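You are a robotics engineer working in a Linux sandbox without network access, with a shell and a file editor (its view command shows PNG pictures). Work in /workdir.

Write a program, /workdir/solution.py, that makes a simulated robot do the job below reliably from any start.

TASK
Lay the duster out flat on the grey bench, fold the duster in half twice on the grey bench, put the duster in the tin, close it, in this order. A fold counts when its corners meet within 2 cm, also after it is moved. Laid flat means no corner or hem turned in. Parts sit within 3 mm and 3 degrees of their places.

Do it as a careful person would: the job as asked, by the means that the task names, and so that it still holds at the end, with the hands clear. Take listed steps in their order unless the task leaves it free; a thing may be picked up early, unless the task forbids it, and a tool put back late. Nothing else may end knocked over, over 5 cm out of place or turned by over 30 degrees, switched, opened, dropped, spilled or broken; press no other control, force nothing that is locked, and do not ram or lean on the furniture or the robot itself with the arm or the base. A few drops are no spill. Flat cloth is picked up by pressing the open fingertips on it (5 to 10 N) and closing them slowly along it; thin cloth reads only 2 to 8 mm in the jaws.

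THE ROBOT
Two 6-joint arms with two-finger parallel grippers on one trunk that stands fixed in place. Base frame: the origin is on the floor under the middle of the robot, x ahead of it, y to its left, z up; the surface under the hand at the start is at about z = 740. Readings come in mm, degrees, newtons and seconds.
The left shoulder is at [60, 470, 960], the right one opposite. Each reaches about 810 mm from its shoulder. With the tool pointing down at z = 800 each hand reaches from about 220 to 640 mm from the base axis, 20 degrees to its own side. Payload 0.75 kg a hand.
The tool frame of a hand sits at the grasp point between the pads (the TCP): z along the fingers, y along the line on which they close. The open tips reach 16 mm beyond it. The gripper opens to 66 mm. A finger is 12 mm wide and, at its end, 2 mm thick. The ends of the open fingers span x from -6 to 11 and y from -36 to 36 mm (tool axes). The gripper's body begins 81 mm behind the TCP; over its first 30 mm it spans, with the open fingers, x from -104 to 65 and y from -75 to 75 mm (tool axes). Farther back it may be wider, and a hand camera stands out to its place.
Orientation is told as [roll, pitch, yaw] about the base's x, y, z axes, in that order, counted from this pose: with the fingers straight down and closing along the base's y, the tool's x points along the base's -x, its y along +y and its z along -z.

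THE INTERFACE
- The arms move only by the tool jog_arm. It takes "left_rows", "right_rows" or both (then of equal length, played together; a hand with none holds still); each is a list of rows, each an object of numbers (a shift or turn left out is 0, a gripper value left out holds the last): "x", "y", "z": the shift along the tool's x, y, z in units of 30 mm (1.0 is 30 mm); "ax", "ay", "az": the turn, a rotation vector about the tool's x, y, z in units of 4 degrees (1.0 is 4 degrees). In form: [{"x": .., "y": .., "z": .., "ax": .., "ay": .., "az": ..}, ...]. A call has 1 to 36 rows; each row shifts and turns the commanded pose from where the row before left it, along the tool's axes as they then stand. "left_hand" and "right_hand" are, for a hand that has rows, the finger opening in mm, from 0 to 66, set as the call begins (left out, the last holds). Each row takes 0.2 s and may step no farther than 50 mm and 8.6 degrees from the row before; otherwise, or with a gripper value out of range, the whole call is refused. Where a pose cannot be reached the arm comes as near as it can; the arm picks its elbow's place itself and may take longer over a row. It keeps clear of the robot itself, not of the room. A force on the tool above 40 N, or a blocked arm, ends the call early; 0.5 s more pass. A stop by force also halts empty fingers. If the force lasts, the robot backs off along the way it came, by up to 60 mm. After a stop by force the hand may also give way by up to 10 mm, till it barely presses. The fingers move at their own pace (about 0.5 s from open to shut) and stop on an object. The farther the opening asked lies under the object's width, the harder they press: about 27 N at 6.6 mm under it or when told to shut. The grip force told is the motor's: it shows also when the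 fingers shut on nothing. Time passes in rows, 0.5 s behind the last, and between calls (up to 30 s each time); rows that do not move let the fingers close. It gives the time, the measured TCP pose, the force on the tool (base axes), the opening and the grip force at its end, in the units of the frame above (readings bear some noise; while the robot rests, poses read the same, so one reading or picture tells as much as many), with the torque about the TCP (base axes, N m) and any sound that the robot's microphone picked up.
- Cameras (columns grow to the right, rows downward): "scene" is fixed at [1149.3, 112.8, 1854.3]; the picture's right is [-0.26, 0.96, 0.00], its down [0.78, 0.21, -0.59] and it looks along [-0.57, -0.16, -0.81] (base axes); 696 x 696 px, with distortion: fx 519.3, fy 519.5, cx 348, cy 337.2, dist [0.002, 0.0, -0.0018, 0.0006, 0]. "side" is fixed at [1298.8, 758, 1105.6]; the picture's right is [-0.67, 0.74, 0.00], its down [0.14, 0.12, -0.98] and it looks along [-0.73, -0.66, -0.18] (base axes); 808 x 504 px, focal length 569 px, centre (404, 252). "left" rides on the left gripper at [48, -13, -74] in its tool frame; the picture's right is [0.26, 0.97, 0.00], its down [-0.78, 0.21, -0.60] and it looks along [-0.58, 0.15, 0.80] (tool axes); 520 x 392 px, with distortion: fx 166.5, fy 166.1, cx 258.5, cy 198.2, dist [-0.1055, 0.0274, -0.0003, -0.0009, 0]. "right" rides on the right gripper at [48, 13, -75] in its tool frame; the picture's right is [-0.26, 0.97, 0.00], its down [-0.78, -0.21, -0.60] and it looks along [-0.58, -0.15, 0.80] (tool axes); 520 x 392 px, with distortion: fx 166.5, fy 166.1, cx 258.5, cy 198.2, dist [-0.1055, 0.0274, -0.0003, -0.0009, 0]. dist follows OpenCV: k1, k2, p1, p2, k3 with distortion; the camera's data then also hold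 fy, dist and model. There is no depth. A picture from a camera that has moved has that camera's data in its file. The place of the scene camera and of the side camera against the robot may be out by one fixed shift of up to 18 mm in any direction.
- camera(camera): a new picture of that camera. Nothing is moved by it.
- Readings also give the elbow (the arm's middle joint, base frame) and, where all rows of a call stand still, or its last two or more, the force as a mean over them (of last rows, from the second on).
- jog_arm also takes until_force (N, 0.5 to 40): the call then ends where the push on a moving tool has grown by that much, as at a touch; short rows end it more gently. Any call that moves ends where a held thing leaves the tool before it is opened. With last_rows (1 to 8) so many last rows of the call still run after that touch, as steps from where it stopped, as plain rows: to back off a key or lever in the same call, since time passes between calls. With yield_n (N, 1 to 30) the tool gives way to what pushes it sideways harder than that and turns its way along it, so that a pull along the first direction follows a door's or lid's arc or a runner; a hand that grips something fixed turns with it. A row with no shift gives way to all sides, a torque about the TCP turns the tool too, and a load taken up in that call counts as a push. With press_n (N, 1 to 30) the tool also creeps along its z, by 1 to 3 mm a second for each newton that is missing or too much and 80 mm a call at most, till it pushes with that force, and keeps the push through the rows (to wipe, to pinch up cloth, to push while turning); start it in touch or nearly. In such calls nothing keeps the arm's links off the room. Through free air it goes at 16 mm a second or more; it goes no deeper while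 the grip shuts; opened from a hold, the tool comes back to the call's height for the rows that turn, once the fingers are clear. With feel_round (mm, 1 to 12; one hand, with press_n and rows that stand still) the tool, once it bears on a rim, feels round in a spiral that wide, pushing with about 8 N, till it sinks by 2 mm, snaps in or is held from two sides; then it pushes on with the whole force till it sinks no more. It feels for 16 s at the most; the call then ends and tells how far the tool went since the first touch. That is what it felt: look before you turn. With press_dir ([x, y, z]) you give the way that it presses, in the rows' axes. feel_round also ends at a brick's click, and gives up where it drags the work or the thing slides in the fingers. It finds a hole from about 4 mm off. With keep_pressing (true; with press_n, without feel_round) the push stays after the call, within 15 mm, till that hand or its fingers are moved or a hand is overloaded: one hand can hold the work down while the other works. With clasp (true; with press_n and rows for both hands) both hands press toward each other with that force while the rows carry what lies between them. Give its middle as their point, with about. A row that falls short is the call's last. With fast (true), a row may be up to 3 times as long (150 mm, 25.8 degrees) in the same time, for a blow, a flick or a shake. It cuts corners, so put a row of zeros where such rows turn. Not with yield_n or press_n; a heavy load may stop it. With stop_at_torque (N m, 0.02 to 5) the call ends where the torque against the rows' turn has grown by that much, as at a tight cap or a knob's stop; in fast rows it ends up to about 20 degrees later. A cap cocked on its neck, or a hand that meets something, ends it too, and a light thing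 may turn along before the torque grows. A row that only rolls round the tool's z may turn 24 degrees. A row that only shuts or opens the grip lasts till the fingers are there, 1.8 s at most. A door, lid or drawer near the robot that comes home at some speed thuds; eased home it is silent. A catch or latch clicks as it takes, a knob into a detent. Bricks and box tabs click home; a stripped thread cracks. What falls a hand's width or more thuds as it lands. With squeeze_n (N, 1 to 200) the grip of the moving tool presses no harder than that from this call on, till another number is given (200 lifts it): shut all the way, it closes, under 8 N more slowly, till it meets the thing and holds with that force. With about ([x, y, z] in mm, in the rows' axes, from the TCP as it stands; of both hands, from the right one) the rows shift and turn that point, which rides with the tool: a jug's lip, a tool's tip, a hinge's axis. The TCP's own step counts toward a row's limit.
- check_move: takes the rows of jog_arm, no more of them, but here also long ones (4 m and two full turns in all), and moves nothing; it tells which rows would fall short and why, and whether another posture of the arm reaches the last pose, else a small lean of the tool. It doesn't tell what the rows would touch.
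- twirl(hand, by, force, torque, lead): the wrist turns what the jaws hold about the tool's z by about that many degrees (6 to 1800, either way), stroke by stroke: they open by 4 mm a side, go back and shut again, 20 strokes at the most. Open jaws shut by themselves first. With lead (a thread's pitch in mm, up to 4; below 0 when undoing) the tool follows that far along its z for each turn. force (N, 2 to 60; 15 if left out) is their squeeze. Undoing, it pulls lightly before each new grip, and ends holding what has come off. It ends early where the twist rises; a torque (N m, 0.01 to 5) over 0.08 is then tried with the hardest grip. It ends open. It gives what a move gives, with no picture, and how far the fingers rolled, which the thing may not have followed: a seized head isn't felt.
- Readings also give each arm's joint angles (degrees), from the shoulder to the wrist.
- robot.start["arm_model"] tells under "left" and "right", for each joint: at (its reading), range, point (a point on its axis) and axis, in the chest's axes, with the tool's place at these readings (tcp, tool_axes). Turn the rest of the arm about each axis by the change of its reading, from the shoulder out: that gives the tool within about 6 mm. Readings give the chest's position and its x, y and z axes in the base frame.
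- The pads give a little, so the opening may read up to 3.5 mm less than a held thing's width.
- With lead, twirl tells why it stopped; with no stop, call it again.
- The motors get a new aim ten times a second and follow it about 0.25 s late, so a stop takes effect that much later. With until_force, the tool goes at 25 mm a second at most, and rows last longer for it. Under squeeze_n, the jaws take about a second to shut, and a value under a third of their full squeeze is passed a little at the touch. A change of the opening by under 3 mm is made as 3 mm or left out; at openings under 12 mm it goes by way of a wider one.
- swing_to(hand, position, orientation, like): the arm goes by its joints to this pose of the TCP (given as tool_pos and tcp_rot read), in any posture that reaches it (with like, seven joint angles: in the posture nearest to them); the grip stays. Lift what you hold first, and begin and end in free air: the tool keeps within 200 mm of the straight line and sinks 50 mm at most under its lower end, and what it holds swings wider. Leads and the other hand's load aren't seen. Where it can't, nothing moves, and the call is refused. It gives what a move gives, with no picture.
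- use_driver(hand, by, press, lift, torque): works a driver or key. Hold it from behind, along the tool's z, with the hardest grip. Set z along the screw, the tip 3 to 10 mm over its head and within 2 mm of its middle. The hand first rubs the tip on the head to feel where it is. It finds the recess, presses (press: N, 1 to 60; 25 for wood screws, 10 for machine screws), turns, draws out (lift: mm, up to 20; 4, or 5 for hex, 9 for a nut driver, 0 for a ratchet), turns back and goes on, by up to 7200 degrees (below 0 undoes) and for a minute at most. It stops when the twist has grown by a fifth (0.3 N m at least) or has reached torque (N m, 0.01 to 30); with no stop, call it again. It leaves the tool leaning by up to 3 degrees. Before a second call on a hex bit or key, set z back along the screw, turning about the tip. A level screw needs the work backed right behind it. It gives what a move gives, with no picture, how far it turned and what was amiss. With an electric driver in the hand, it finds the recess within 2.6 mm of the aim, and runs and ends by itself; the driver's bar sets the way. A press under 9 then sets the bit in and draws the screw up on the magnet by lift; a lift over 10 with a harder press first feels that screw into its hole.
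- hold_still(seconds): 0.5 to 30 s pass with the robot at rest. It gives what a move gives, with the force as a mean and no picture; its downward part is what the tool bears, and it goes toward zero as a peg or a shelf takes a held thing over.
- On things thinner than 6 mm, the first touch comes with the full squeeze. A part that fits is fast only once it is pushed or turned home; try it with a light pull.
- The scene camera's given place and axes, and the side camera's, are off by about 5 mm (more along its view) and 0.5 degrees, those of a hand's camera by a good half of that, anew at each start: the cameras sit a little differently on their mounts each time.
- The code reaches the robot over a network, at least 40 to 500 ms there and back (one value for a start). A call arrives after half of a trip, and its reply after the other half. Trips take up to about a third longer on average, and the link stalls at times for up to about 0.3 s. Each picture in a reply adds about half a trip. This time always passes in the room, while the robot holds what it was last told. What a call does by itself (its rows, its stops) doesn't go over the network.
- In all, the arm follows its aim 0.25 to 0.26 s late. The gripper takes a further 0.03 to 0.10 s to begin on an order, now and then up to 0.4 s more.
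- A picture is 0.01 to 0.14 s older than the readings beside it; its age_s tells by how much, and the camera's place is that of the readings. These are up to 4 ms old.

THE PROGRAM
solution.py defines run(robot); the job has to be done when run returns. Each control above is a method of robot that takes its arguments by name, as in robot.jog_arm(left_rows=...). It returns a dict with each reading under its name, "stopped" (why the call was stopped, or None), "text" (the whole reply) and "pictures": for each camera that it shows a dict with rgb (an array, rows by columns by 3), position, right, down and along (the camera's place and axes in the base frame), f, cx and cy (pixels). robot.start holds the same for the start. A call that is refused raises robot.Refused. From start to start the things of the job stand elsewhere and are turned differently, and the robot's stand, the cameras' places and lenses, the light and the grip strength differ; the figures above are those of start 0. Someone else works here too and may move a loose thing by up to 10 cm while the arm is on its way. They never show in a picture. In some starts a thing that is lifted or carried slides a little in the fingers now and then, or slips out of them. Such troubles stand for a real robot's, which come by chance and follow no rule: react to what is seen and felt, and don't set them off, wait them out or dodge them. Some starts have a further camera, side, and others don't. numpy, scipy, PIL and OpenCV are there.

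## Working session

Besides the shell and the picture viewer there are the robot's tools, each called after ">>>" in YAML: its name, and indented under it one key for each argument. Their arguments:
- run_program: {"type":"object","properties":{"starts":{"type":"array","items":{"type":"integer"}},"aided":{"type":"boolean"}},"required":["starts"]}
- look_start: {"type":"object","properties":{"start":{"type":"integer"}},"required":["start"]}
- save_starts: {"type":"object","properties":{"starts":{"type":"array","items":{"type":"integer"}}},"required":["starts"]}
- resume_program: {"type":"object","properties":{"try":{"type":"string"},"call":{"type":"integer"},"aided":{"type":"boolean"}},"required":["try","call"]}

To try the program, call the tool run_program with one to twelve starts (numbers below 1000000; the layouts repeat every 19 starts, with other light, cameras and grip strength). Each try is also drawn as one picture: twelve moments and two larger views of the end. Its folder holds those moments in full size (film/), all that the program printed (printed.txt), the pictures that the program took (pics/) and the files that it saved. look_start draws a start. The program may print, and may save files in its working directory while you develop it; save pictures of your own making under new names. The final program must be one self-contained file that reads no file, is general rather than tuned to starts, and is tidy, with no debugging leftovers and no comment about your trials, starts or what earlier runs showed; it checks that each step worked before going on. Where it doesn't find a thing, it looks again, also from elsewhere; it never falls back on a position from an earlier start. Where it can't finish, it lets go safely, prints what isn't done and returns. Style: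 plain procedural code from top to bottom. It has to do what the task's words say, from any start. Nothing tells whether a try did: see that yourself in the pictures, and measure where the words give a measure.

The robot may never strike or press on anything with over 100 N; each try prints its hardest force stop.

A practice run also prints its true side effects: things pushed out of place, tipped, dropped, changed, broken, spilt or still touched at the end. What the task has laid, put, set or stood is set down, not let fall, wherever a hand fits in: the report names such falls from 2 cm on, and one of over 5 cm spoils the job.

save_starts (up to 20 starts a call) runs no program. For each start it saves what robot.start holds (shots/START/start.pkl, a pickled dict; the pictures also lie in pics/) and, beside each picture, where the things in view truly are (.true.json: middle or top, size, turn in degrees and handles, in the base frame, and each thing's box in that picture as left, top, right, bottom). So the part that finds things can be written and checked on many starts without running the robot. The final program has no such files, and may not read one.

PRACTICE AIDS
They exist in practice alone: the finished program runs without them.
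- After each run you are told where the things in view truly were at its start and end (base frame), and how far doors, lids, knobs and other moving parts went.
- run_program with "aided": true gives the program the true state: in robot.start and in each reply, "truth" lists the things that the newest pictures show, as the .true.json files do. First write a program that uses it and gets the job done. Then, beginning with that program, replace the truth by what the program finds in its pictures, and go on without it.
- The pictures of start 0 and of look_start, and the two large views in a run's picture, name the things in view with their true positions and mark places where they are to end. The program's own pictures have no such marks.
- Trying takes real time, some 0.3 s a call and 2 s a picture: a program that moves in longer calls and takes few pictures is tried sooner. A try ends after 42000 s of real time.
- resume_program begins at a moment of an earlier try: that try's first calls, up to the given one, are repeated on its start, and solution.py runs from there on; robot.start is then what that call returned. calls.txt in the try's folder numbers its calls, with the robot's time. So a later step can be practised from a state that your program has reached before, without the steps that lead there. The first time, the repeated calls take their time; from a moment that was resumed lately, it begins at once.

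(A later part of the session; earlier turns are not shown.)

```bash
cd /workdir; cat src/f_flatten.py; diff src_048/g_fold.py src/g_fold.py | head -220
```

```text
# ---------------------------------------------------------------- laying the duster flat

PLEAT = 46.0                            # how far from the held hem the pleat is raised
FLAT_WITHIN = 10.0                      # a corner or hem that is turned in takes more than this off the square
SWOOP = ((0.0, 235.0), (0.0, 188.0), (0.55, 152.0), (0.82, 92.0), (0.93, 64.0), (1.0, 36.0), (0.94, 3.0))  # share of the way, height


def free_middle(y):
    """The y nearest to this one at which the open duster has room between the tin and the lid."""
    right = square_corners(S.things["tin"], TIN_HALF)[:, 1].max()
    left = square_corners(S.things["lid"], LID_HALF)[:, 1].min()
    spare = max(0.0, (left - right - DUSTER) / 2 - 50)
    return float(np.clip(y, (left + right) / 2 - spare, (left + right) / 2 + spare))


def hold_choices(hand, corner, way, body):
    """Ways to pinch a corner whose hem runs to the other hand (way 1: anticlockwise), such that the hand can then
    turn the cloth's body toward the heading body. A flap stays outside the jaws, by which the pleat is later drawn out."""
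    angle, choices = float(np.clip(corner.angle, 40.0, 100.0)), []
    side_hem = heading(corner.inward) + way * angle / 2
    swing = wrap(body - side_hem)
    for skew in (0.0, angle / 4, angle / 2):
        closing = side_hem - way * skew
        on_hem = corner.place + toward(side_hem - way * angle) * (13.0 - skew / 6) / toward(angle)[1]
        place = on_hem + toward(closing) * PLEAT
        choices += [SimpleNamespace(cost=cost + skew / 50 + abs(swing) / 150, corner=corner, yaw=yaw + swing,
                                    pose=(above(place, 0.0), grip_axes(yaw, lean)))
                    for cost, yaw, lean in pinch_choices(hand, place, closing) if -165 < SIDE[hand] * (yaw + swing) < 100]
    return sorted(choices, key=lambda choice: choice.cost)


def pair_worth(first, second, between_them):
    """What it is worth to lift the duster by two corners with so much outline between them:
    most where they are likely to share a hem, and more the farther apart they lie."""
    apart, real = norm(second.place - first.place), expit([first.merit, second.merit])
    share_hem = expit(0.8 * np.log(real).sum() - 0.06 * max(0.0, between_them - DUSTER - 5)
                      - 0.16 * max(0.0, apart - DUSTER) + 0.014 * apart - 1.7)
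    return 6.0 * share_hem + real.sum() + min(apart, 280.0) / 80


def choose_pair(outline, corners):
    """The best two corners that both hands can pinch: (heading of the cloth's body, a hold for each hand), or None."""
    pairs, known = [], {}
    for first, second in itertools.permutations(corners, 2):
        between_them = (second.index - first.index) % len(outline)
        if norm(second.place - first.place) > 90 and between_them < 0.55 * len(outline):
            for hands, body in ((HANDS, 0.0), (HANDS[::-1], 180.0)):
                slant = abs(wrap(heading(across(second.place - first.place)) - body))
                if slant < 115:
                    pairs.append((slant / 120 - pair_worth(first, second, between_them), body, hands, (first, second)))
    best = np.inf, None
    for cost, body, hands, ends in sorted(pairs, key=lambda pair: pair[0]):
        if cost + 0.3 > best[0]:
            break
        keys = [(hand, corner.index, body) for hand, corner in zip(hands, ends)]
        for key, corner, way in zip(keys, ends, (1, -1)):
            if key not in known:
                known[key] = hold_choices(key[0], corner, way, body)
        for a, b in itertools.product(known[keys[0]], known[keys[1]]):
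            total = cost + (a.cost + b.cost) / 2
            if total < best[0] and min(hand_gap(shifted(a.pose, rise * UP), b.pose) for rise in (-25, 0, 25)) > 16:
                best = total, (body, dict(zip(hands, (a, b))))
    return best[1]


def pinch_corners(grips):
    """Looks at the corners from just above and pinches them. Tells whether both hands hold cloth."""
    move({hand: shifted(grip.pose, 110 * UP) for hand, grip in grips.items()}, 40.0, {hand: OPEN for hand in grips})
    poses = {}
    for hand, grip in grips.items():
        place = see_corner(look(hand), grip.corner)
        if place is None:
            note("corner gone", hand)
            return False
        poses[hand] = shifted(grip.pose, np.r_[place - grip.corner.place, 0.0])
    return hand_gap(*poses.values()) > 6 and pinch(poses, within=6.0)


def hanging_length():
    """How far the cloth hangs down from the hands, as the scene camera shows it."""
    view, left, right = look("scene"), pose_of("left")[0], pose_of("right")[0]
    drop, share = np.meshgrid(np.arange(0.0, 240.0, 2.0), np.linspace(-0.2, 1.2, 150), indexing="ij")
    sheet = right + share[..., None] * (left - right) - drop[..., None] * UP
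    shows = is_purple(sample(view.image, project(view, sheet))).sum(1) > 4
    return drop[shows, 0].max() if shows.any() else DUSTER


def lay_paths(way, y, apart, yaws, length):
    """For each hand the poses with which cloth that hangs so long is trailed down along x, as far as the arms allow; or None."""
    edge, scale = max(bench_limits()[0][0], 220.0), np.clip((length - 24.0) / (SWOOP[1][1] - 36.0), 0.35, 1.0)
    heights = [min(height, 36.0 + scale * (height - 36.0)) for _, height in SWOOP]
    for short in (0.0, 15.0, 30.0, 50.0, 75.0, 105.0):
        first, last = (230.0 + short / 3, 465.0 - short / 2) if way > 0 else (edge + 305.0 - short, edge + 85.0 - short / 3)
        paths = hanging_paths(list(zip((first + share * (last - first) for share, _ in SWOOP), heights)), y, apart, yaws)
        if paths is not None:
            return paths
    return None


def unpinch(way):
    """Lets go of the pleats, sets the front fingertips on the flap and draws it on till the pleats are out."""
    still(HANDS, 2, {hand: 30.0 for hand in HANDS})
    glance(*HANDS)
    poses = {}
    for hand in HANDS:
        place, axes = aim_of(hand)
        ahead = unit(axes[:, 1] * [1, 1, 0]) * np.sign(way * axes[0, 1])
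        dip = 7.0 + math.degrees(math.asin(axes[2, 1])) * np.sign(way * axes[0, 1])
        poses[hand] = turned((above(pose_of(hand)[0] - 22.0 * ahead - [0.0, 18.0 * SIDE[hand], 0.0], 6.0), axes), np.cross(UP, ahead) * dip)
    move({hand: [within_reach(hand, shifted(pose, rise * UP)) for rise in (10.0, 10.0, 0.0)] for hand, pose in poses.items()},
         6.0, {hand: OPEN for hand in HANDS}, touching=True)
    still(HANDS, 4, **pressing(HANDS, 4.0))
    glance(*HANDS)
    move({hand: within_reach(hand, shifted(aim_of(hand), [way * 52.0, SIDE[hand] * 5.0, 0.0])) for hand in HANDS}, 9.0,
         touching=True, **pressing(HANDS, 4.0))
    move({hand: raised(hand, 60.0) for hand in HANDS}, 15.0)


def spread(body, grips):
    """With a corner in each hand: lifts the duster, draws its hem taut and lays it down, trailing behind the hands.
    They set off so quickly that the lower hem lands pointing back. Tells whether it could."""
    way, y, yaws = -toward(body)[0], free_middle(0.0), {hand: grips[hand].yaw for hand in HANDS}
    apart = norm((pose_of("left")[0] - pose_of("right")[0])[:2])
    hang = hanging_paths([(370.0 - 70.0 * way, 245.0)], y, apart, yaws)
    if hang is None:
        note("no hang", yaws, apart)
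        return False
    move({hand: [raised(hand, 90.0)] + hang[hand] for hand in HANDS}, 24.0)
    apart, length = stretch(330.0), hanging_length()
    note("length", length)
    paths = lay_paths(way, y, apart, yaws, length)
    if paths is None:
        note("no path", yaws, apart)
        return False
    trail_down(paths, 4)
    unpinch(way)
    return True


def touch_choices(hand, places):
    """The tool axes with which the shut fingertips reach all these places on the bench: (cost, a pose for each place)."""
    out, choices = heading(np.mean(places, 0) - S.arm[hand].points[1][:2]), []
    for lean, swing in itertools.product((0.0, 12.0, -12.0, 24.0, -24.0, 34.0), (0.0, 40.0, -40.0)):
        poses = [(above(place, 0.0), grip_axes(out + swing * SIDE[hand], lean)) for place in places]
        if all(has_room(hand, shifted(pose, rise * UP)) for pose in poses for rise in (0.0, 60.0)):
            choices.append((abs(lean) + abs(swing) / 8, poses))
    return choices


def pull_apart(tips, goals, inset, slant):
    """Strokes a fingertip down on each of two opposite corners, slanting from within, and slides the corners to their goals.
    Tells whether the hands have room for it."""
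    choices, shifts, ways_up = [], {}, {}
    for hand, i in zip(HANDS, np.argsort(-tips[:, 1])):
        inward = unit(tips[1 - i] - tips[i])
        shifts[hand], ways_up[hand] = np.r_[goals[i] - tips[i], 0.0], np.r_[slant * inward, 1.0]
        choices.append(touch_choices(hand, tips[i] + inset * inward + [np.zeros(2), 35 * slant * inward, goals[i] - tips[i]]))
    pairs = [(a + b, left[0], right[0]) for (a, left), (b, right) in itertools.product(*choices) if min(map(hand_gap, left, right)) > 16]
    if not pairs:
        return False
    poses = dict(zip(HANDS, min(pairs, key=lambda pair: pair[0])[1:]))
    move({hand: shifted(pose, 35 * ways_up[hand] + 25 * UP) for hand, pose in poses.items()}, 40.0, {hand: 0.0 for hand in HANDS})
    touch_down(poses, 4.0, ways_up=ways_up)
    glance(*HANDS)
    move({hand: shifted(aim_of(hand), shifts[hand]) for hand in HANDS}, 6.0, touching=True, **pressing(HANDS, 4.0))
    move({hand: raised(hand, 60.0) for hand in HANDS}, 15.0)
    return True


def pull_diagonal(outline, turn_number):
    """Draws two opposite corners of the duster out to those of a square. Tells whether the hands could reach any."""
    tips = np.array([sharpened(outline, tip) for tip in tips_of(outline)])
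    square = square_through(tips)
    square += np.clip([np.clip(square[0], 375.0, 440.0) - square[0], free_middle(0.0) - square[1], -wrap(square[2], 90.0)],
                      [-45.0, -15.0, -10.0], [45.0, 15.0, 10.0])
    goals = square_corners(square, DUSTER / 2)
    first = int(np.prod(tips[0] - tips[2]) > 0) ^ turn_number % 2
    note("smooth", norm(tips[0] - tips[2]), norm(tips[1] - tips[3]))
    return any(pull_apart(tips[k::2], goals[k::2], 11.0, 1.0) for k in (first, 1 - first))


def is_flat(outline, within):
    """Whether the outline is the duster's full square, lying where both hands can fold it."""
    box, stray = box_round(outline)
    return is_sized(box, DUSTER, DUSTER, within) and stray < within and first_fold_holds(box) is not None


def lies_open(outline, corners):
    """Whether the duster is spread so far that drawing its corners apart may flatten it."""
    likely = np.array([corner.place for corner in corners if corner.merit > -2.5]).reshape(-1, 2)
    all_show = all((np.linalg.norm(likely - tip, axis=1) < 15).any() for tip in tips_of(outline))
    return area_of(outline) > (0.54 if all_show else 0.79) * DUSTER**2


def smooth():
    """Looks at the duster and, where it lies open, draws its diagonals out in turn for as long as it gains by that.
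    Gives its outline and corners as last seen."""
    outline, corners = see_duster()
    areas, gaining = [area_of(outline)], lies_open(outline, corners)
    while gaining and not is_flat(outline, min(6.5 + 1.5 * len(areas), FLAT_WITHIN)) and pull_diagonal(outline, len(areas)):
        outline, corners = see_duster()
        areas.append(area_of(outline))
        gaining = len(areas) < 3 or len(areas) < 8 and max(areas[-2:]) > 1.02 * max(areas[:-2])
    return outline, corners


def inner_places(outline):
    """Points well inside the outline, those farthest from its edge first."""
    points = outline[::12]
    points = np.vstack([points + share * (outline.mean(0) - points) for share in (0.3, 0.6, 1.0)])
    depths = np.array([cv2.pointPolygonTest(outline.astype(np.float32), tuple(map(float, p)), True) for p in points])
    return points[np.argsort(-depths)[:max(1, (depths > 15).sum())]]


def single_hold(outline, corners):
    """A hand and its pose for pinching the duster: at a corner if it can be, else anywhere, also in the tin."""
    spots = [(corner.place + 28 * corner.inward, [heading(corner.inward) + skew for skew in (0, 30, -30)]) for corner in corners]
    spots += [(place, [0.0, 90.0, 45.0, 135.0]) for place in inner_places(outline)]
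    for place, closings in spots:
        hands = HANDS if place[1] > 0 else HANDS[::-1]
        if outside_square(S.things["tin"], TIN_INSIDE - 48, place) == 0:
            for yaw in S.things["tin"][2] + 90.0 * np.arange(4):
                pose = above(place, TIN_FLOOR), grip_axes(yaw)
                if has_room("right", pose, ()) and has_room("right", shifted(pose, 110 * UP), ()):
                    return "right", pose
        for hand in hands:
            choices = [choice for closing in closings for choice in pinch_choices(hand, place, closing)]
            if choices:
                return hand, (above(place, 0.0), grip_axes(*min(choices)[1:]))
    raise Trouble("the duster lies out of reach")


def drag_out(outline, corners):
    """Lifts the duster with one hand till it hangs and trails it down along the middle of the bench."""
    hand, pose = single_hold(outline, corners)
    note("drag", hand, pose[0])
    move({hand: shifted(pose, 100 * UP)}, 40.0, {hand: OPEN})
    if pinch({hand: pose}):
        y, yaw = free_middle(0.0), -50.0 * SIDE[hand]
        path = [within_reach(hand, (above((x, y + SIDE[hand] * side), height), grip_axes(yaw, 20.0)))
                for x, side, height in ((250, -20, 280), (280, -10, 240), (470, 50, 40), (510, 60, 12))]
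        move({hand: [raised(hand, 130.0), raised(hand, 260.0)] + path}, 20.0)
    set_down([hand])


def lay_flat():
    """Works on the duster till it lies as a full square within both hands' reach. Gives its rectangle."""
    doubtful, tail, failures = [], np.zeros(2), 0
    while S.reply["time"] < PATIENCE:
        try:
            outline, corners = smooth()
            if is_flat(outline, FLAT_WITHIN):
                return box_round(outline)[0]
            for corner in corners:
                trailing = 0 < (outline @ tail).max() - corner.place @ tail + 5 < 25 * norm(tail)
                corner.merit += 2.0 * (trailing and area_of(outline) < 0.62 * DUSTER**2)
                corner.merit += S.chance.normal(0.0, 0.3) - sum(norm(corner.place - place) < 50 for place in doubtful)
            corners = sorted(corners, key=lambda corner: -corner.merit)[:7]
            pair = choose_pair(outline, corners) if failures < 3 else None
            if pair is None:
                doubtful, tail, failures = [], np.zeros(2), 0
                drag_out(outline, corners)
                continue
            confess(pair)
            doubtful, failures = doubtful + [hold.corner.place for hold in pair[1].values()] * 2, failures + 1
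            if pinch_corners(pair[1]) and spread(*pair):
                tail, failures = toward(pair[0]), 0
                doubtful = [aim_of(hand)[0][:2] - 40 * tail for hand in HANDS]
                continue
        except OutOfReach as reason:
            note(reason)
        set_down(HANDS)
    raise Trouble("the duster will not lie flat")diff: src_048/g_fold.py: No such file or directory
```

```bash
cd /workdir; ls; ls -d */ dev/*/ 2>/dev/null; find . -maxdepth 3 -name "src_0*"; cat src/h_lid.py
```

```text
dev
pics
runs
shots
solution.py
src
start0
dev/
dev/src_032/
dev/src_035/
dev/src_037/
dev/src_038/
dev/src_039/
dev/src_048/
dev/src_053/
dev/src_old/
pics/
runs/
shots/
src/
start0/
./dev/src_048
./dev/src_038
./dev/src_039
./dev/src_037
./dev/src_053
./dev/src_035
./dev/src_032


# ---------------------------------------------------------------- the lid

KNOB_HOLD = 14.0                        # the fingertips' height over the lid's underside when they hold its knob
SEATED = 39.5                           # how much higher the lid lies on the tin than on the bench


def holds_knob(hand):
    return 20 < S.arm[hand].gap < 36


def knob_hold(hand, goal, lift, goal_lift):
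    """A pose on the lid's knob from which the hand can carry the lid to the goal, and by how much it is then turned."""
    lid, choices = S.things["lid"], []
    for lean in (0.0, 10.0, 20.0, 30.0):
        for yaw in lid[2] + 90.0 * np.arange(4):
            pose = above(lid, KNOB_HOLD + lift), grip_axes(yaw, lean)
            for spin in wrap(goal[2] - lid[2], 90.0) + np.array([0.0, 90.0, -90.0]):
                end = shifted(carried(pose, lid, np.r_[goal[:2], lid[2] + spin]), (goal_lift - lift) * UP)
                if all(has_room(hand, shifted(p, rise * UP), ()) for p in (pose, end) for rise in (0.0, 75.0)):
                    awkward = abs(wrap(yaw + 25 * SIDE[hand])) + abs(wrap(yaw + spin + 25 * SIDE[hand]))
                    choices.append((awkward + abs(spin), pose, spin))
        if choices:
            return min(choices, key=lambda choice: choice[0])[1:]
    return None


def pick_lid(hand, goal, lift=0.0, goal_lift=0.0):
    """Grips the lid's knob. Gives the hand's pose, the lid's (x, y, yaw) and its turn on the way to the goal, or None."""
    for rise in (75.0, 45.0):
        hold = knob_hold(hand, goal, lift, goal_lift)
        if hold is None:
            return None
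        clear = raised(hand, max(0.0, hold[0][0][2] + rise - aim_of(hand)[0][2]))
        move({hand: [clear, shifted(hold[0], rise * UP)]}, 40.0, {hand: OPEN})
    hold = None if see_closely(hand, "lid", lift) is None else knob_hold(hand, goal, lift, goal_lift)
    if hold is None or move({hand: [shifted(hold[0], 28 * UP), hold[0]]}, 10.0):
        return None
    settle({hand: hold[0]}, 1.5, 2)
    still([hand], 2, {hand: 0.0})
    if not holds_knob(hand):
        return None
    pose, lid = pose_of(hand), S.things["lid"]
    closing = unit(pose[1][:2, 1])
    lid[:2] += closing * ((pose[0][:2] - lid[:2]) @ closing)
    return pose, lid.copy(), hold[1]


def put_down(hand, pose):
    """Carries the lid across to over this pose of the hand, lowers it to the bench and lets go."""
    if holds_knob(hand):
        move({hand: [(np.r_[pose[0][:2], aim_of(hand)[0][2]], pose[1]), shifted(pose, 6 * UP)]}, 25.0)
        move({hand: shifted(pose, -1.5 * UP)}, 3.0)
    let_go([hand])


def move_lid(hand, goal, lift=0.0):
    """Carries the lid, low over the bench, to a place on it. Tells whether it then lies there."""
    hold = pick_lid(hand, goal, lift)
    if hold:
        pose, lid, spin = hold
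        move({hand: shifted(pose, 18 * UP)}, 25.0)
        put_down(hand, shifted(carried(pose, lid, np.r_[goal[:2], lid[2] + spin]), -lift * UP))
    else:
        let_go([hand])
    park()
    locate("lid")
    note("lid moved", bool(hold), S.things["lid"][:2] - goal[:2])
    return norm((S.things["lid"] - goal)[:2]) < 25


def clear_lid():
    """Sets the lid aside, to the left, if it lies where the duster is to be spread."""
    for _ in range(5):
        if square_corners(S.things["lid"], LID_HALF)[:, 1].min() > 295:
            return
        x, y = np.clip(S.things["lid"][0], 300.0, 450.0), min(425.0, bench_limits(95.0)[1][1])
        move_lid("left", np.array([x, y, 0.0]))
    raise Trouble("the lid could not be set aside")


def passing_place():
    """A place beside the tin where both hands reach the lid."""
    return np.array([340.0, max(10.0, square_corners(S.things["tin"], TIN_HALF)[:, 1].max() + 140), S.things["tin"][2]])


def set_lid(hand, hold):
    """Carries the lid to just over the tin, sees how it hangs in the jaws and lowers it in line with the tin.
    Tells whether it was still held there."""
    (pose, lid, spin), tin = hold, S.things["tin"]
    goal = S.things["lid"] = np.r_[tin[:2], lid[2] + spin + wrap(tin[2] - lid[2] - spin, 90.0)]
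    hover = shifted(carried(pose, lid, goal), (SEATED + 12) * UP)
    move({hand: [shifted(pose, 15 * UP), shifted(pose, (SEATED + 22) * UP), shifted(hover, 10 * UP), hover]}, 25.0)
    heights = see_closely(hand, "lid", SEATED + 12) if holds_knob(hand) else None
    if heights is None:
        return False
    end = shifted(carried(pose_of(hand), S.things["lid"], goal), -(12 + heights.mean()) * UP)
    settle({hand: shifted(end, 10 * UP)}, 0.7, 3)
    move({hand: shifted(end, 1 * UP)}, 3.0, touching=True)
    note("low", pose_of(hand)[0] - end[0])
    still([hand], 5, **pressing([hand], 4.0))
    note("down", pose_of(hand)[0] - end[0], S.arm[hand].gap)
    return True


def put_lid_on():
    """Measures the tin from where the hand will let go of the lid, then fetches the lid and sets it on.
    Tells whether it is seated: level with the rim and no higher than it should be."""
    hand, lid, tin = "right", S.things["lid"], S.things["tin"]
    pose, spin = knob_hold(hand, tin, 0.0, SEATED)
    lookout = shifted(carried(pose, lid, np.r_[tin[:2], lid[2] + spin]), (SEATED + 45) * UP)
    move({hand: [shifted(lookout, 30 * UP), lookout]}, 30.0, {hand: OPEN})
    rim = see_closely(hand, "tin")
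    hold = None if rim is None else pick_lid(hand, S.things["tin"], 0.0, SEATED)
    tin = S.things["tin"]
    found, agree, _ = fit_thing("tin", tin, look("scene"))
    note("tin again", found - tin, agree)
    if not hold or agree < 8 or norm((found - tin)[:2]) > 12:
        let_go([hand])
        return False
    if not set_lid(hand, hold):
        put_down(hand, hold[0])
        return False
    still([hand], 2, {hand: OPEN})
    move({hand: [raised(hand, 45.0), lookout]}, 20.0)
    S.things["lid"] = tin.copy()
    top = see_closely(hand, "lid", SEATED)
    note("free", lid_on_tin(), rim, top)
    return top is not None and (top - rim).max() < 2.8


def close_tin():
    """Passes the lid from the left hand to the right and sets it on the tin; takes it off again if it does not sit."""
    for _ in range(12):
        park()
        locate("lid")
        mark("lid")
        if norm((S.things["lid"] - S.things["tin"])[:2]) < 130:
            locate("lid", SEATED)
            move_lid("right", passing_place(), SEATED + 3)
            continue
        locate("tin")
        if S.things["lid"][1] > passing_place()[1] + 40 or knob_hold("right", S.things["tin"], 0.0, SEATED) is None:
            move_lid("left", passing_place())
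        elif put_lid_on():
            return
    raise Trouble("the lid does not sit on the tin")
```

```bash
cd /workdir; sed -n 1,20p dev/src_048/g_fold.py; sed -n '/^def packet_place/,/^# -.*into the tin/p' dev/src_048/g_fold.py
```

```text
# ---------------------------------------------------------------- folding

HALF = DUSTER / 2
FIRST_LAY = ((-135, 135, 0.4), (-135, 114, 0.5), (-55, 82, 0.8), (-22, 44, 1.0), (0, 11, 1.0))
SECOND_LAY = ((-135, 135, 0.4), (-130, 125, 0.5), (-110, 100, 0.6), (-70, 78, 0.8), (-20, 32, 1.0), (0, 11, 1.0))
LEAVE = ((-14, 23, 1.0), (30, 27, 1.0), (32, 90, 0.7))          # advance, height and share of the hand's tilt
FOLD_TILT, PACKET_TILT, SCOOP_TILT = 30.0, 40.0, 58.0
RIDGE = ((-12, 42), (-30, 52), (-40, 26), (64, 16), (22, 18))   # advance and height, from the pinch on the crease
DEPTHS = (2.0, 1.0, 2.5, 1.5)           # how far within the crease it is pinched, attempt by attempt


def lay_poses(pose, way, tilt, steps):
    """The poses with which a hand lays a hanging fold down toward the heading way; pose is upright, where it ends."""
    return [tilted((above(pose[0][:2] + advance * toward(way), height), pose[1]), way, share * tilt)
            for advance, height, share in steps]


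def lay_down(paths, quick):
def packet_place():
    """Where the left hand can lay the second fold so that the right can take it up: (x, y, heading from fold to hems)."""
    nearest = max(300.0, bench_limits()[0][0] + 72)
    for dx, y, into in itertools.product((0.0, -20.0, 20.0), (135.0, 150.0, 115.0, 175.0), (100.0, 90.0, 110.0, 80.0)):
        place = np.array([nearest + dx, y])
        laying = lay_poses((above(place, 0.0), grip_axes(into - 90)), into + 180, PACKET_TILT, SECOND_LAY + LEAVE)
        taking = [under_edge(place + depth * toward(into), 0.0, into, SCOOP_TILT, into - 90) for depth in (-65.0, 20.0)]
        if all(has_room("left", pose) for pose in laying) and all(has_room("right", pose) for pose in taking):
            return np.r_[place, into]
    raise Trouble("there is no room for the second fold")


def outline_at_hand(view, height):
    """The duster's outline, where nothing hides it, as seen from the hand's fingertips: (ahead, to the left)."""
    middle, ahead = (view.tcp + view.tool @ TIP)[:2], unit(-view.tool[:2, 0])
    outline, light = footprint(view, middle - 160, middle + 160, height)
    return np.zeros((0, 2)) if outline is None else (outline[light > 0.45] - middle) @ np.array([ahead, across(ahead)]).T


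def halves_match(view):
    """Whether the strip's two ends lie like mirror images on either side of the jaws, drawn in by a tall ridge."""
    local = outline_at_hand(view, 3.0)
    ends = [local[(abs(local[:, 0] + 18) < 28) & (side * local[:, 1] > 45)] for side in (1, -1)]
    if min(map(len, ends)) < 25:
        return False
    left, right = (np.polyval(np.polyfit(*end.T, 1), [-50.0, 50.0]) for end in ends)
    note("uneven", left + right, left - right)
    return abs(left + right).max() < 16 and np.mean(left - right) < 182


def depth_on_crease(view):
    """How far within the crease the fingertips stand, or None where it does not show."""
    local = outline_at_hand(view, 1.5)
    edge = local[(abs(local[:, 0]) < 16) & (abs(local[:, 1]) < 50), 0]
    return -float(np.median(edge)) if len(edge) > 20 else None


def pinch_crease(strip, depth):
    """Pinches the strip lightly in the middle of its crease. Both layers move together only if the fingertips straddle
    its very edge; they land from within, in case it stands up. Gives the pose of the pinch, or None."""
    hand = "left"
    move({hand: (above(strip[:2] - 30 * toward(strip[2]), 120.0), grip_axes(strip[2]))}, 40.0, {hand: OPEN})
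    strip = see_box(look(hand), strip)
    if strip is None or not is_sized(strip, HALF - 2, DUSTER - 4, 10.0):
        return None
    mark("ridge")
    inward = np.r_[toward(strip[2]), 0.0]
    pose = aim = above(strip, 0.0) - (strip[3] / 2 - depth) * inward, grip_axes(strip[2])
    for _ in range(4):
        touch_down({hand: aim}, 8.0, {hand: SPAN}, 5.0, {hand: 0.3 * inward + UP})
        level([hand], 8.0)
        still([hand], 3, **pressing([hand], 4.0))
        found = depth_on_crease(look(hand))
        note("depth", found)
        if found is None or abs(found - depth) < 2.0:
            break
        aim = shifted(aim, 0.8 * (depth - found) * inward)
        move({hand: raised(hand, 25.0)}, 15.0)
    else:
        return None
    gather([hand], 4.0, GENTLE)
    shot("bitten")
    note("pinch", [S.arm[hand].gap, S.arm[hand].squeeze])
    return pose if holds(hand) else None


def grip_ridge(strip, depth):
    """Lifts and draws the strip by its crease till a ridge stands right across its middle. The jaws then slide along
    the ridge, so that it cannot topple, crease its far end and shut on its middle. Tells whether they hold it evenly."""
    hand, pose = "left", pinch_crease(strip, depth)
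    if pose is None:
        return False
    inward = unit(-pose[1][:2, 0])
    path = [shifted(pose, np.r_[advance * inward, height]) for advance, height in RIDGE]
    move({hand: path[:-2]}, 10.0)
    shot("drawn")
    for station, hold in zip(path[-2:], (0.0, GENTLE)):
        still([hand], 2, {hand: 36.0})
        move({hand: station}, 12.0)
        settle({hand: station})
        shot("slid")
        still([hand], 3, {hand: hold})
        shot("nipped")
    note("gripped", S.arm[hand].gap, *tell_corners(), S.arm[hand].squeeze)
    return holds(hand) and halves_match(look(hand))


def straighten_strip():
    """Draws the two ends of the crease apart. Gives the strip or None."""
    tips = tips_of(see_duster()[0])
    ends = tips[np.argsort(tips[:, 0])[:2]] + [7.0, 0.0]
    middle = np.array([max(ends[:, 0].mean(), 325.0), ends[:, 1].mean()])
    goals = middle + np.outer([1.0, -1.0], (HALF + 3) * unit(ends[0] - ends[1]))
    return see_strip() if pull_apart(ends, goals, 18.0, 0.2) else None


def look_down(hand, xy, yaw):
    """A picture from the hand's camera, taken from straight over xy."""
    pose = within_reach(hand, (above(xy + 22 * toward(yaw), 160.0), grip_axes(yaw)))
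    move({hand: [raised(hand, max(0.0, BENCH_Z + 100 - aim_of(hand)[0][2])), pose]}, 35.0, {hand: OPEN})
    return look(hand)


def is_packet(outline):
    """Whether the outline, seen from above, is that of the duster folded twice: a full square of half its side."""
    sides = cv2.minAreaRect(outline.astype(np.float32))[1]
    note("packet", np.array(sides), f"{area_of(outline) / np.prod(sides):.2f}")
    return 112 < min(sides) and max(sides) < 139 and area_of(outline) > 0.87 * np.prod(sides)


def see_packet(into):
    """The rectangle of the duster folded twice, or None where it does not lie so."""
    middle = see_duster()[0].mean(0)
    outline = footprint(look_down("left", middle, into - 90), middle - 200, middle + 200, 3.0)[0]
    return box_round(outline, into)[0] if outline is not None and is_packet(outline) else None


def fold_again(strip):
    """Takes the strip by a ridge across its middle and lays it down doubled. Gives the packet or None."""
    hand, end = "left", packet_place()
    for attempt, depth in enumerate(DEPTHS):
        strip = straighten_strip() if attempt else strip
        if strip is None:
            break
        if grip_ridge(strip, depth):
            mark("fold2")
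            path = lay_poses((above(end, 0.0), grip_axes(end[2] - 90)), end[2] + 180, PACKET_TILT, SECOND_LAY + LEAVE)
            return see_packet(end[2]) if lay_down({hand: [raised(hand, 120.0)] + path}, 0) else None
        let_go([hand])
    return None


# ---------------------------------------------------------------- into the tin
```

```bash
cd /workdir; sed -n '/^def packet_place/,/^# -.*into the tin/p' dev/src_037/g_fold.py; cat dev/f3.py; cat dev/t41.py
```

```text
def packet_place():
    """Where the left hand can lay the second fold so that the right can take it up: (x, y, heading from fold to hems)."""
    nearest = max(300.0, bench_limits()[0][0] + 72)
    for dx, y, into in itertools.product((0.0, -20.0, 20.0), (135.0, 150.0, 115.0, 175.0), (100.0, 90.0, 110.0, 80.0)):
        place = np.array([nearest + dx, y])
        laying = lay_poses((above(place, 0.0), grip_axes(into - 90)), into + 180, PACKET_TILT, LAY + LEAVE)
        taking = [under_edge(place + depth * toward(into), 0.0, into, SCOOP_TILT, into - 90) for depth in (-65.0, 20.0)]
        if all(has_room("left", pose) for pose in laying) and all(has_room("right", pose) for pose in taking):
            return np.r_[place, into]
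    raise Trouble("there is no room for the second fold")


def grip_ridge(strip):
    """Pinches the strip on its crease, which moves both layers, and lifts and draws it till a ridge stands right across
    its middle. The jaws then slide along the ridge, so that it cannot topple, and shut on it. Tells whether they hold it."""
    hand, inward = "left", toward(strip[2])
    move({hand: (above(strip[:2] - 30 * inward, 120.0), grip_axes(strip[2]))}, 40.0, {hand: OPEN})
    strip = see_box(look(hand), strip)
    if strip is None:
        return False
    mark("ridge")
    for inset in (2.0, 5.0, 8.0):
        pose = above(strip[:2] - (strip[3] / 2 - inset) * inward, 0.0), grip_axes(strip[2])
        if pinch({hand: pose}, 9.0, 1, within=2.5):
            break
    else:
        return False
    path = [shifted(pose, np.r_[advance * inward, height]) for advance, height in ((-12, 42), (-30, 52), (-40, 26), (22, 18))]
    move({hand: path[:-1]}, 10.0)
    still([hand], 2, {hand: 36.0})
    glance("side")
    move({hand: path[-1]}, 12.0)
    settle({hand: path[-1]})
    glance("left")
    still([hand], 3, {hand: 0.0})
    glance("left")
    note("gripped", S.arm[hand].gap, *tell_corners("side"))
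    return holds(hand)


def straighten_strip():
    """Draws the two ends of the crease apart. Gives the strip or None."""
    tips = tips_of(see_duster()[0])
    ends = tips[np.argsort(tips[:, 0])[:2]] + [7.0, 0.0]
    middle = np.array([max(ends[:, 0].mean(), 325.0), ends[:, 1].mean()])
    pull_apart(ends, middle + np.outer([1.0, -1.0], (HALF + 3) * unit(ends[0] - ends[1])), 20.0)
    return see_strip()


def is_packet(outline, longest):
    """Whether the outline is that of the duster folded twice: a full square of about half its side."""
    sides = cv2.minAreaRect(outline.astype(np.float32))[1]
    return 100 < min(sides) and max(sides) < longest and cv2.contourArea(outline.astype(np.float32)) > 0.82 * np.prod(sides)


def see_packet(into):
    """The rectangle of the duster folded twice, or None where it does not lie so."""
    outline = see_duster()[0]
    return box_round(outline, into)[0] if is_packet(outline, 136.0) else None


def fold_again(strip):
    """Takes the strip by a ridge across its middle and lays it down doubled. Gives the packet or None."""
    hand, end = "left", packet_place()
    for _ in range(4):
        if grip_ridge(strip):
            mark("fold2")
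            path = lay_poses((above(end, 0.0), grip_axes(end[2] - 90)), end[2] + 180, PACKET_TILT, LAY + LEAVE)
            return see_packet(end[2]) if lay_down({hand: [raised(hand, 120.0)] + path}) else None
        let_go([hand])
        strip = straighten_strip()
        if strip is None:
            break
    return None


# ---------------------------------------------------------------- into the tin
import pickle,glob,re,sys
for r in sys.argv[1:]:
  for d in sorted(glob.glob(f'/workdir/runs/{r}*'),key=lambda d:int(d.split('start')[-1])):
    try: log=pickle.load(open(d+'/log.pkl','rb'))
    except Exception: continue
    print('==',d[-11:]); on=False; line=''
    for e in log:
        if e[0]=='mark' and e[2]=='flat':
            if line: print(line)
            on=True; line=f' FLAT@{e[1]}'
        if e[0]=='call' and on and 'force on the tool' in (e[4].get('stopped') or ''): line+=' FORCE'
        if e[0]!='say' or not on: continue
        t=re.sub(r'\[ +','[',re.sub(' +',' ',e[2].split('] ',1)[1]))
        if t.startswith(('pair','smooth','lid','drag')): on=False; continue
        if t.startswith('SEE'): m=re.search(r'SEE (\[.*?\]) stray (\d+)(.*?(\[.*\]))?',t); line+=f'\n   {e[1]} see {m[1]} s{m[2]} {m[4]}'
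        elif t.startswith('depth'): line+=' d'+t[6:]
        elif t.startswith('shot'):
            m=re.search(r'shot (\w+).*gap ([\d.]+) grip ([\d.]+).*?(\[.*\])',t)
            if m and m[1]!='slid': sp=m[4].strip('[]').split(); line+=f' {m[1][0]}:{m[2]}/{float(m[3]):.0f}({sp[1]},{sp[2]}-{sp[5]})'
        elif t.startswith(('uneven','packet','taken')) or t.startswith('pinch') and '0.0' in t: line+=' '+t
    print(line)
exec(open('/workdir/dev/lib.py').read())
np.set_printoptions(precision=1, suppress=True, linewidth=220)
def sp(T):
    C=np.array(T['duster']['own_corners']); D=np.linalg.norm(C[:,None]-C[None],axis=2); return np.sort(D[np.triu_indices(4,1)]).round().astype(int)
for run in sys.argv[1:]:
  for d in sorted(glob.glob(f'/workdir/runs/{run}*'),key=lambda d:int(d.split('start')[-1])):
    try: log=pickle.load(open(d+'/log.pkl','rb'))
    except Exception: continue
    T=None
    for e in log:
        if e[0]=='mark' and 'duster' in e[4]: T=e[4]
        if e[0]=='note' and e[2][0]=='packet':
            C=np.array(T['duster']['own_corners'])
            print(d.split('/')[-1], e[1], 'tin ' if C[0,1]<-100 else 'bench', *e[2][1:], sp(T), 'top',T['duster']['top_z']-740, (C-C.mean(0)).round().astype(int).tolist())
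```

```bash
cd /workdir; ls runs | sed 's/_start.*//' | uniq -c | tail -22; python3 dev/f3.py 048 049 | cut -c1-420; ls runs/054_start69; cat runs/054_start69/*.txt | tail -5 | cut -c1-600
```

```text
      1 034
     12 035
     12 036
     12 037
     12 038
     12 039
      1 040
      1 041
      1 042
      1 043
      1 044
      1 045
      1 046
      1 047
     12 048
      1 049
      1 050
     12 051
      1 052
      1 053
     12 054
      1 bad
== 048_start31
 FLAT@90
   119 see [121 246] s12 [6 10 236 241 246 251] d2.2 b:2.6/1(24,203-242)
   139 see [117 231] s21 [16 23 209 223 232 246]
   151 see [121 243] s4 [14 19 213 226 232 245] d1.2 b:2.6/8(17,212-242) d:2.6/7(15,165-192) n:3.0/26(7,151-160) n:3.0/3(6,153-162) uneven [2.8 -2.7] [164.7 153.1]
   203 see [122 127] s6 [1 3 13 13 14 14] packet [122.7 130.3] 0.95 taken 2.6 [2 3 12 13 13 14]
   233 see [120 124] s5 [1 2 10 11 11 12] packet [126.5 120.9] 0.96
== 048_start32
 FLAT@114 pinch [1.6, 0.0]
   144 see [223 238] s13 [205 238 238 239 323 327]
 FLAT@156
   181 see [119 243] s10 [3 7 242 243 246 247] d2.0 b:1.9/2(8,236-246)
   201 see [123 230] s10 [1 8 239 239 247 247]
   212 see [120 245] s2 [2 9 240 241 249 250] d2.1 b:1.9/1(15,232-249)
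   236 see [122 234] s9 [3 15 235 238 250 252]
   247 see [119 243] s6 [3 13 233 235 245 248] d5.6 d1.3 b:1.9/1(15,231-248)
   280 see [120 237] s8 [3 15 234 237 249 252]
   292 see [119 246] s7 [4 15 233 237 247 251] d7.2 d-0.6 d1.5 b:1.9/1(14,234-250)
   334 see [120 237] s11 [3 14 235 238 249 252]
== 048_start33
 FLAT@284
   312 see [125 246] s8 [2 9 242 244 245 247] d6.7 d5.4 d3.0 b:3.1/4(4,233-236) d:3.1/4(3,183-185) n:3.7/33(2,158-159) n:3.9/13(2,160-161) uneven [-0.3 8.3] [160. 167.9]
   381 see [120 118] s5 [1 2 2 4 5 5] packet [122.2 122.8] 0.98 taken 2.8 [2 3 3 5 6 7]
   411 see [120 124] s4 [2 3 3 6 7 8] packet [124. 125.3] 0.96
== 048_start34
 FLAT@283
   310 see [122 240] s13 [3 8 242 243 245 246] d4.2 d1.4 b:1.8/2(5,241-242)
   339 see [123 230] s9 [1 5 244 244 245 245]
   350 see [120 244] s5 [2 7 244 245 245 246] d1.9 b:1.8/2(6,241-243)
   370 see [123 231] s10 [3 6 244 244 246 246]
   380 see [119 244] s5 [2 6 242 242 244 244] d2.0 b:2.5/15(7,234-238) d:2.5/15(7,181-184) n:3.8/33(6,159-161) n:4.0/8(6,162-163) uneven [-1.2 10.9] [161. 166.4]
   429 see [125 120] s13 [4 6 8 10 11 12] packet [124.4 124.6] 0.96 taken 2.9 [6 9 10 13 15 15]
   457 see [121 121] s7 [4 5 7 9 9 9] packet [123.7 123.9] 0.95
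== 048_start35
 FLAT@192
   219 see [121 244] s6 [3 4 244 245 247 248] d5.0 d3.0 b:3.1/4(2,233-235) d:3.1/4(3,179-181) n:3.9/32(1,157-159) n:4.3/10(1,160-162) uneven [-0. -14.5] [167.5 158.9]
   276 see [121 117] s7 [2 3 3 4 5 6] packet [124.3 123. ] 0.97 taken 3.1 [1 3 3 5 5 6]
   305 see [122 123] s6 [4 4 4 5 5 6] packet [124.2 125.2] 0.96
== 048_start36
 FLAT@555
== 048_start37
 FLAT@247
   275 see [121 243] s11 [1 8 240 241 247 248] d2.3 b:2.4/17(8,228-236) d:2.4/17(8,158-165) n:4.1/32(22,137-159) n:3.7/6(43,104-159) uneven [4.8 64.1] [134.1 205.1]
   316 see [154 164] s43 [19 40 107 126 143 161]
   328 see [152 186] s42 [18 39 106 123 141 159]
   334 see [152 186] s42 [18 39 106 123 141 159]
== 048_start38
 FLAT@133
   158 see [120 241] s5 [1 3 244 245 247 248] d1.2 b:2.3/11(3,234-239) d:2.3/11(4,187-193) n:2.3/22(4,181-185) n:2.3/1(4,184-189)
   200 see [120 187] s14 [4 4 184 187 188 191]
   212 see [121 224] s23 [4 4 192 194 195 198]
   218 see [121 224] s23 [4 4 192 194 195 198]
   229 see [121 230] s24 [4 5 203 207 208 211] d9.8 d1.6 b:2.0/22(4,210-214) d:2.0/22(4,159-163) n:3.5/22(4,154-159) n:12.5/21(8,157-164) uneven [19.4 -5.1] [149.8 190.4]
   286 see [129 168] s19 [2 8 157 157 164 164]
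   297 see [121 225] s20 [2 8 199 201 207 209]
   307 see [122 225] s20 [2 8 199 201 207 209]
 FLAT@407
   435 see [126 242] s9 [7 11 246 247 247 248] d12.0 d7.5 d1.7 b:2.0/22(6,234-237) d:2.0/22(5,183-187) n:3.8/22(6,158-162) n:4.3/11(6,163-167) uneven [24.3 16.5] [159. 159.5]
   500 see [120 165] s7 [2 6 163 164 166 167]
   511 see [121 226] s18 [3 5 201 203 203 205]
   517 see [121 226] s18 [3 5 201 203 203 205]
   529 see [120 237] s14 [4 6 221 224 224 227] d7.9 d2.0 b:2.6/12(6,225-229) d:2.6/11(6,172-176) n:4.9/22(7,162-167) n:4.6/11(7,163-168) uneven [-3.4 7. ] [161. 161.6]
   585 see [121 126] s8 [4 4 5 10 13 13] packet [125.1 125.9] 0.96 taken 3.2 [3 4 4 10 12 13]
   614 see [124 122] s4 [4 4 4 5 9 9] packet [123.8 126.1] 0.97
== 048_start39
 FLAT@391
   416 see [119 245] s14 [9 9 235 243 243 251] d3.6 b:2.6/0(8,237-250)
   435 see [121 237] s15 [7 8 238 244 245 251]
   447 see [119 246] s8 [6 7 236 241 242 247] d3.2 d0.3 b:2.6/0(7,238-249)
   478 see [124 233] s13 [7 7 239 245 245 250]
   490 see [119 246] s6 [7 7 236 241 242 246] d4.2 FORCE b:1.9/0(6,241-250) pinch [1.9, 0.0]
   513 see [121 238] s12 [5 6 241 245 247 251]
   525 see [118 246] s7 [6 7 237 241 242 246] d1.2 FORCE b:1.6/33(7,235-245) d:2.9/0(6,236-247) n:0.0/26(11,235-253) n:2.2/2(12,223-233)
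   574 see [126 224] s16 [4 11 231 235 242 246]
== 048_start40
 FLAT@103
   130 see [133 244] s8 [4 9 242 244 245 247] d11.0 d5.4 d2.0 b:2.3/21(8,227-234) d:2.3/22(7,190-196) n:4.1/21(7,155-159) n:4.6/9(6,161-165) uneven [2.4 -2.5] [162.4 162.8]
   192 see [121 118] s7 [1 9 10 24 29 31] packet [125.1 124.1] 0.96 taken 3.2 [2 10 10 24 29 31]
   222 see [122 123] s4 [4 5 6 6 7 10] packet [127.7 125. ] 0.95
== 048_start41
 FLAT@433
   460 see [140 244] s7 [3 14 241 244 247 250] d10.5
== 048_start42
 FLAT@348
   372 see [121 245] s5 [3 11 243 246 247 250] d4.1 d4.2 d2.5 b:3.0/3(11,237-241) d:2.0/26(9,202-205) n:4.3/26(9,189-194) n:4.3/10(10,166-168) uneven [-3.7 8.7] [155.9 162.6]
   439 see [121 121] s9 [2 9 10 12 12 16] packet [124.6 125.3] 0.96 taken 3.0 [2 10 10 15 15 18]
   469 see [121 125] s3 [5 8 10 14 14 14] packet [123.6 126.7] 0.96
== 049_start32

calls.txt
film
film.png
log.pkl
pics
printed.txt
solution.py
306 409.9 s jog_arm
307 411.4 s jog_arm
308 411.5 s camera
309 413.7 s jog_arm
wall 2917
```

```bash
cd /workdir; cat dev/lib.py; python3 dev/t41.py 04 05 | grep bench | cut -c1-200; cat dev/smoke.py
```

```text
import glob, pickle, json, sys, time
from PIL import Image
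for f in sorted(glob.glob('/workdir/src/*.py')): exec(compile(open(f).read(), f, 'exec'))
np.set_printoptions(precision=1, suppress=True, linewidth=200)
def load_start(st):
    s = pickle.load(open(f'/workdir/shots/{st}/start.pkl', 'rb'))
    S.arm = {h: load_arm(h, s) for h in HANDS}; S.scene_error = np.zeros(6)
    T = {t['name']: t for t in json.load(open(f'/workdir/shots/{st}/pics/000_scene.true.json'))['things']}
    return s, {'bench': np.r_[T['grey bench']['top'][:2], 0.], 'lid': np.r_[T['blue lid']['centre'][:2], T['blue lid']['yaw']], 'tin': np.r_[T['tin']['centre'][:2], T['tin']['yaw']]}
def diff(a, b): return None if a is None else np.r_[a[:2]-b[:2], wrap(a[2]-b[2], 90)]
def u8(im): return (np.clip(im*190, 0, 255)).astype(np.uint8)
def sheet(L, cols, name='m'):
    h = max(i.shape[0] for i in L); w = max(i.shape[1] for i in L); out = np.zeros((h*math.ceil(len(L)/cols), w*cols, 3), np.uint8)
    for k, i in enumerate(L): out[k//cols*h:k//cols*h+i.shape[0], k%cols*w:k%cols*w+i.shape[1]] = i
    Image.fromarray(out).save(f'/workdir/pics/{name}.png')
def load_run(d):
    d = f'/workdir/runs/{d}'; log = pickle.load(open(d + '/log.pkl', 'rb'))
    files = sorted(f for f in glob.glob(d + '/pics/*.png') if not f.split('/')[-1].startswith('000_'))
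    k = len(files) - sum(len(e[4]['pictures']) for e in log if e[0] == 'call')
    for e in log:
        if e[0] == 'call':
            for c, p in e[4]['pictures'].items():
                p['file'] = files[k] if 0 <= k < len(files) else None; k += 1
    return log
def pic(e):
    c, p = next(iter(e[4]['pictures'].items())); return c, dict(p, rgb=np.array(Image.open(p['file']).convert('RGB')))
def view_of(e): return make_view(*pic(e))
def use(m): vars(S).update(m[3])
def label(im, t, y=14):
    im = np.ascontiguousarray(im); cv2.putText(im, t, (3, y), 0, 0.45, (255, 0, 0), 1); return im
def P(x,h):
    ax=Rotation.from_euler("xyz",x[4][h+"_tcp_rot"],degrees=True).as_matrix()@DOWN_POSE
    return pose_at(h,inverse(S.arm[h],np.array(x[4][h+'_tool_pos']),ax))
def trace(run,a,b,hands=HANDS):
    log=load_run(run); use([e for e in log if e[0]=='mark'][0])
    for e in log:
        if e[0]=='call' and a<=e[1]<=b:
            if e[2]=='camera':
                d=[t for t in e[4].get('truth') or [] if t['name']=='duster']
                print(e[1],'cam',e[3]['camera'],np.array(d[0]['own_corners']).astype(int).tolist() if d else '')
            else:
                print(e[1],f"{e[4]['time']:.0f}s",*[f"{h[0]} {P(e,h)[0]-[0,0,740]} yaw{heading(-P(e,h)[1][:,0]):.0f} z{P(e,h)[1][:2,2]*57} F{e[4][h+'_wrist_force'][2]:.0f} g{e[4][h+'_finger_gap']}" for h in hands], e[4]['stopped'] or '', [l for l in e[4]['text'].split('\n') if ':' not in l or 'row' in l] or '')
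047_start22 287 bench [137.3 142.1] 0.78 [ 5  9 12 13 13 14] top 24.0 [[4, 4, 2], [-7, 4, -2], [0, -8, -2], [4, -1, 2]]
046_start22 277 bench [125.  137.4] 0.86 [10 11 11 12 17 21] top 19.0 [[0, 7, 2], [-8, 4, -2], [0, -4, -2], [8, -8, 2]]
048_start31 205 bench [122.7 130.3] 0.95 [ 1  3 13 13 14 14] top 11.0 [[2, -6, 1], [-1, 7, 0], [0, 7, -1], [0, -7, -1]]
049_start32 230 bench [125.9 125.9] 0.95 [ 3  6  7 15 15 18] top 20.0 [[-4, 5, -1], [-2, 3, -2], [6, -10, -2], [-2, 1, 4]]
048_start33 383 bench [122.2 122.8] 0.98 [1 2 2 4 5 5] top 14.0 [[2, -2, 2], [0, 2, 0], [0, 0, 0], [-2, 0, -1]]
048_start34 431 bench [124.4 124.6] 0.96 [ 4  6  8 10 11 12] top 16.0 [[-3, 2, 2], [3, 2, -3], [5, -4, -3], [-4, -1, 4]]
048_start35 278 bench [124.3 123. ] 0.97 [2 3 3 4 5 6] top 14.0 [[2, -3, 1], [0, 1, 1], [-1, 2, 0], [-2, -1, -1]]
048_start38 587 bench [125.1 125.9] 0.96 [ 4  4  5 10 13 13] top 17.0 [[4, 1, 1], [-8, -4, -1], [1, -1, 0], [2, 4, 1]]
048_start40 194 bench [125.1 124.1] 0.96 [ 1  9 10 24 29 31] top 15.0 [[5, 0, 2], [4, 9, 0], [3, 8, 0], [-12, -17, -2]]
048_start42 441 bench [124.6 125.3] 0.96 [ 2  9 10 12 12 16] top 14.0 [[0, 3, -2], [-2, 2, -3], [5, -5, -3], [-4, 0, 9]]
050_start40 206 bench [124.4 124.2] 0.97 [ 1  4  4  7 10 11] top 15.0 [[2, -6, 2], [0, 4, 0], [-1, 4, 0], [0, 0, -2]]
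051_start43 637 bench [138.7 185.1] 0.73 [ 28  60  68  95 107 131] top 50.0 [[-48, 38, 8], [69, -19, -3], [11, -36, -3], [-31, 18, -3]]
051_start44 548 bench [127.4 127.5] 0.95 [ 5 26 26 27 27 28] top 22.0 [[-1, 7, 8], [-12, -6, -10], [15, -5, -10], [-1, 3, 12]]
051_start47 308 bench [123.7 124.7] 0.97 [ 3  3  4 31 33 34] top 15.0 [[4, 6, 2], [-12, -22, -2], [6, 8, 0], [2, 8, 0]]
051_start49 468 bench [124.6 124.6] 0.96 [ 2  3  4 11 12 12] top 19.0 [[0, 4, 0], [-2, 2, -1], [2, -8, -1], [0, 3, 3]]
051_start54 181 bench [123. 125.] 0.97 [3 3 6 6 7 7] top 13.0 [[2, -2, 1], [-3, 2, 1], [-1, 4, 0], [1, -4, -1]]
054_start59 233 bench [122.3 123.8] 0.98 [3 3 4 6 6 7] top 14.0 [[1, -2, 1], [-3, 2, 0], [0, 2, 0], [1, -4, -1]]
054_start59 269 bench [124.9 129. ] 0.94 [ 6 11 12 29 37 39] top 29.0 [[13, 2, 0], [9, 6, 0], [3, -4, 0], [-26, -4, 0]]
054_start69 200 bench [122.3 129.8] 0.95 [ 3  7 10 36 37 38] top 26.0 [[9, 6, 1], [3, 10, 0], [0, 9, 0], [-12, -25, -1]]
054_start69 235 bench [124.1 128.9] 0.96 [ 3 10 10 40 40 42] top 25.0 [[11, 3, 1], [5, 11, 1], [3, 9, 0], [-19, -24, -1]]
054_start107 244 bench [150.6 133.4] 0.87 [20 29 36 38 51 52] top 25.0 [[-20, -5, 15], [-10, -23, -6], [4, 12, -5], [24, 15, -5]]
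054_start111 261 bench [131.8 142.5] 0.85 [ 5 20 24 28 43 48] top 34.0 [[20, -19, 4], [-14, 14, -2], [-10, 12, -2], [4, -7, -2]]
054_start111 296 bench [136.1 138.4] 0.83 [14 30 37 39 45 55] top 39.0 [[21, -21, 8], [-14, 20, -2], [0, 18, -2], [-7, -18, -2]]
# runs the whole program against a robot that follows its rows exactly and shows the pictures of an earlier try
exec(open('/workdir/dev/lib.py').read()); exec(open('/workdir/dev/hooks.py').read().replace('job = run','job=run'))
run_,n,what=sys.argv[1],int(sys.argv[2]),sys.argv[3]
log=load_run(run_); m=[e for e in log if e[0]=='mark' and e[1]<=n][-1]; use(m)
calls=[e for e in log if e[0]=='call' and e[1]>n]
class Fake:
    n=0; truth=m[4]; Refused=KeyError; start={}
    def __init__(s):
        s.pics={}; s.gap={h:66. for h in HANDS}; s.pose={h:forward(S.arm[h],S.arm[h].q)[:2] for h in HANDS}
        for e in calls:
            if e[2]=='camera': s.pics.setdefault(e[3]['camera'],[]).append(e)
    def camera(s,camera):
        L=s.pics[camera]; e=L.pop(0) if len(L)>1 else L[0]; return {'pictures':{camera:pic(e)[1]}}
    def jog_arm(s,**k):
        s.n+=1; r={'stopped':None,'time':float(s.n)}
        for h in HANDS:
            p,a=s.pose[h]
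            assert len(k.get(h+'_rows',[0]))in range(1,37)
            for row in k.get(h+'_rows',[]):
                d=np.array([row.get(c,0) for c in 'xyz'])*30; t=np.array([row.get(c,0) for c in('ax','ay','az')])*4
                f=3 if k.get('fast') else 1; assert norm(d)<=50*f and norm(t)<=8.6*f
                p,a=p+a@d,a@turn(t)
            s.pose[h]=p,a; s.gap[h]=max(k.get(h+'_hand',s.gap[h]),float(sys.argv[4]) if len(sys.argv)>4 else 2.4)
            r.update({h+'_tool_pos':p,h+'_tcp_rot':Rotation.from_matrix(a@DOWN_POSE.T).as_euler('xyz',degrees=True),h+'_finger_gap':s.gap[h],h+'_grip_force':9.0,h+'_wrist_force':[0,0,0],h+'_moment':[0.2,0.1,0],h+'_joint angles':[0]*7})
        if s.n>int(sys.argv[5]) if len(sys.argv)>5 else s.n>80: raise SystemExit('enough calls')
        return r
S.robot=Fake(); S.reply={'time':0.0}; t=time.time(); print(eval(what),S.robot.n,'calls',round(time.time()-t,1),'s')
```

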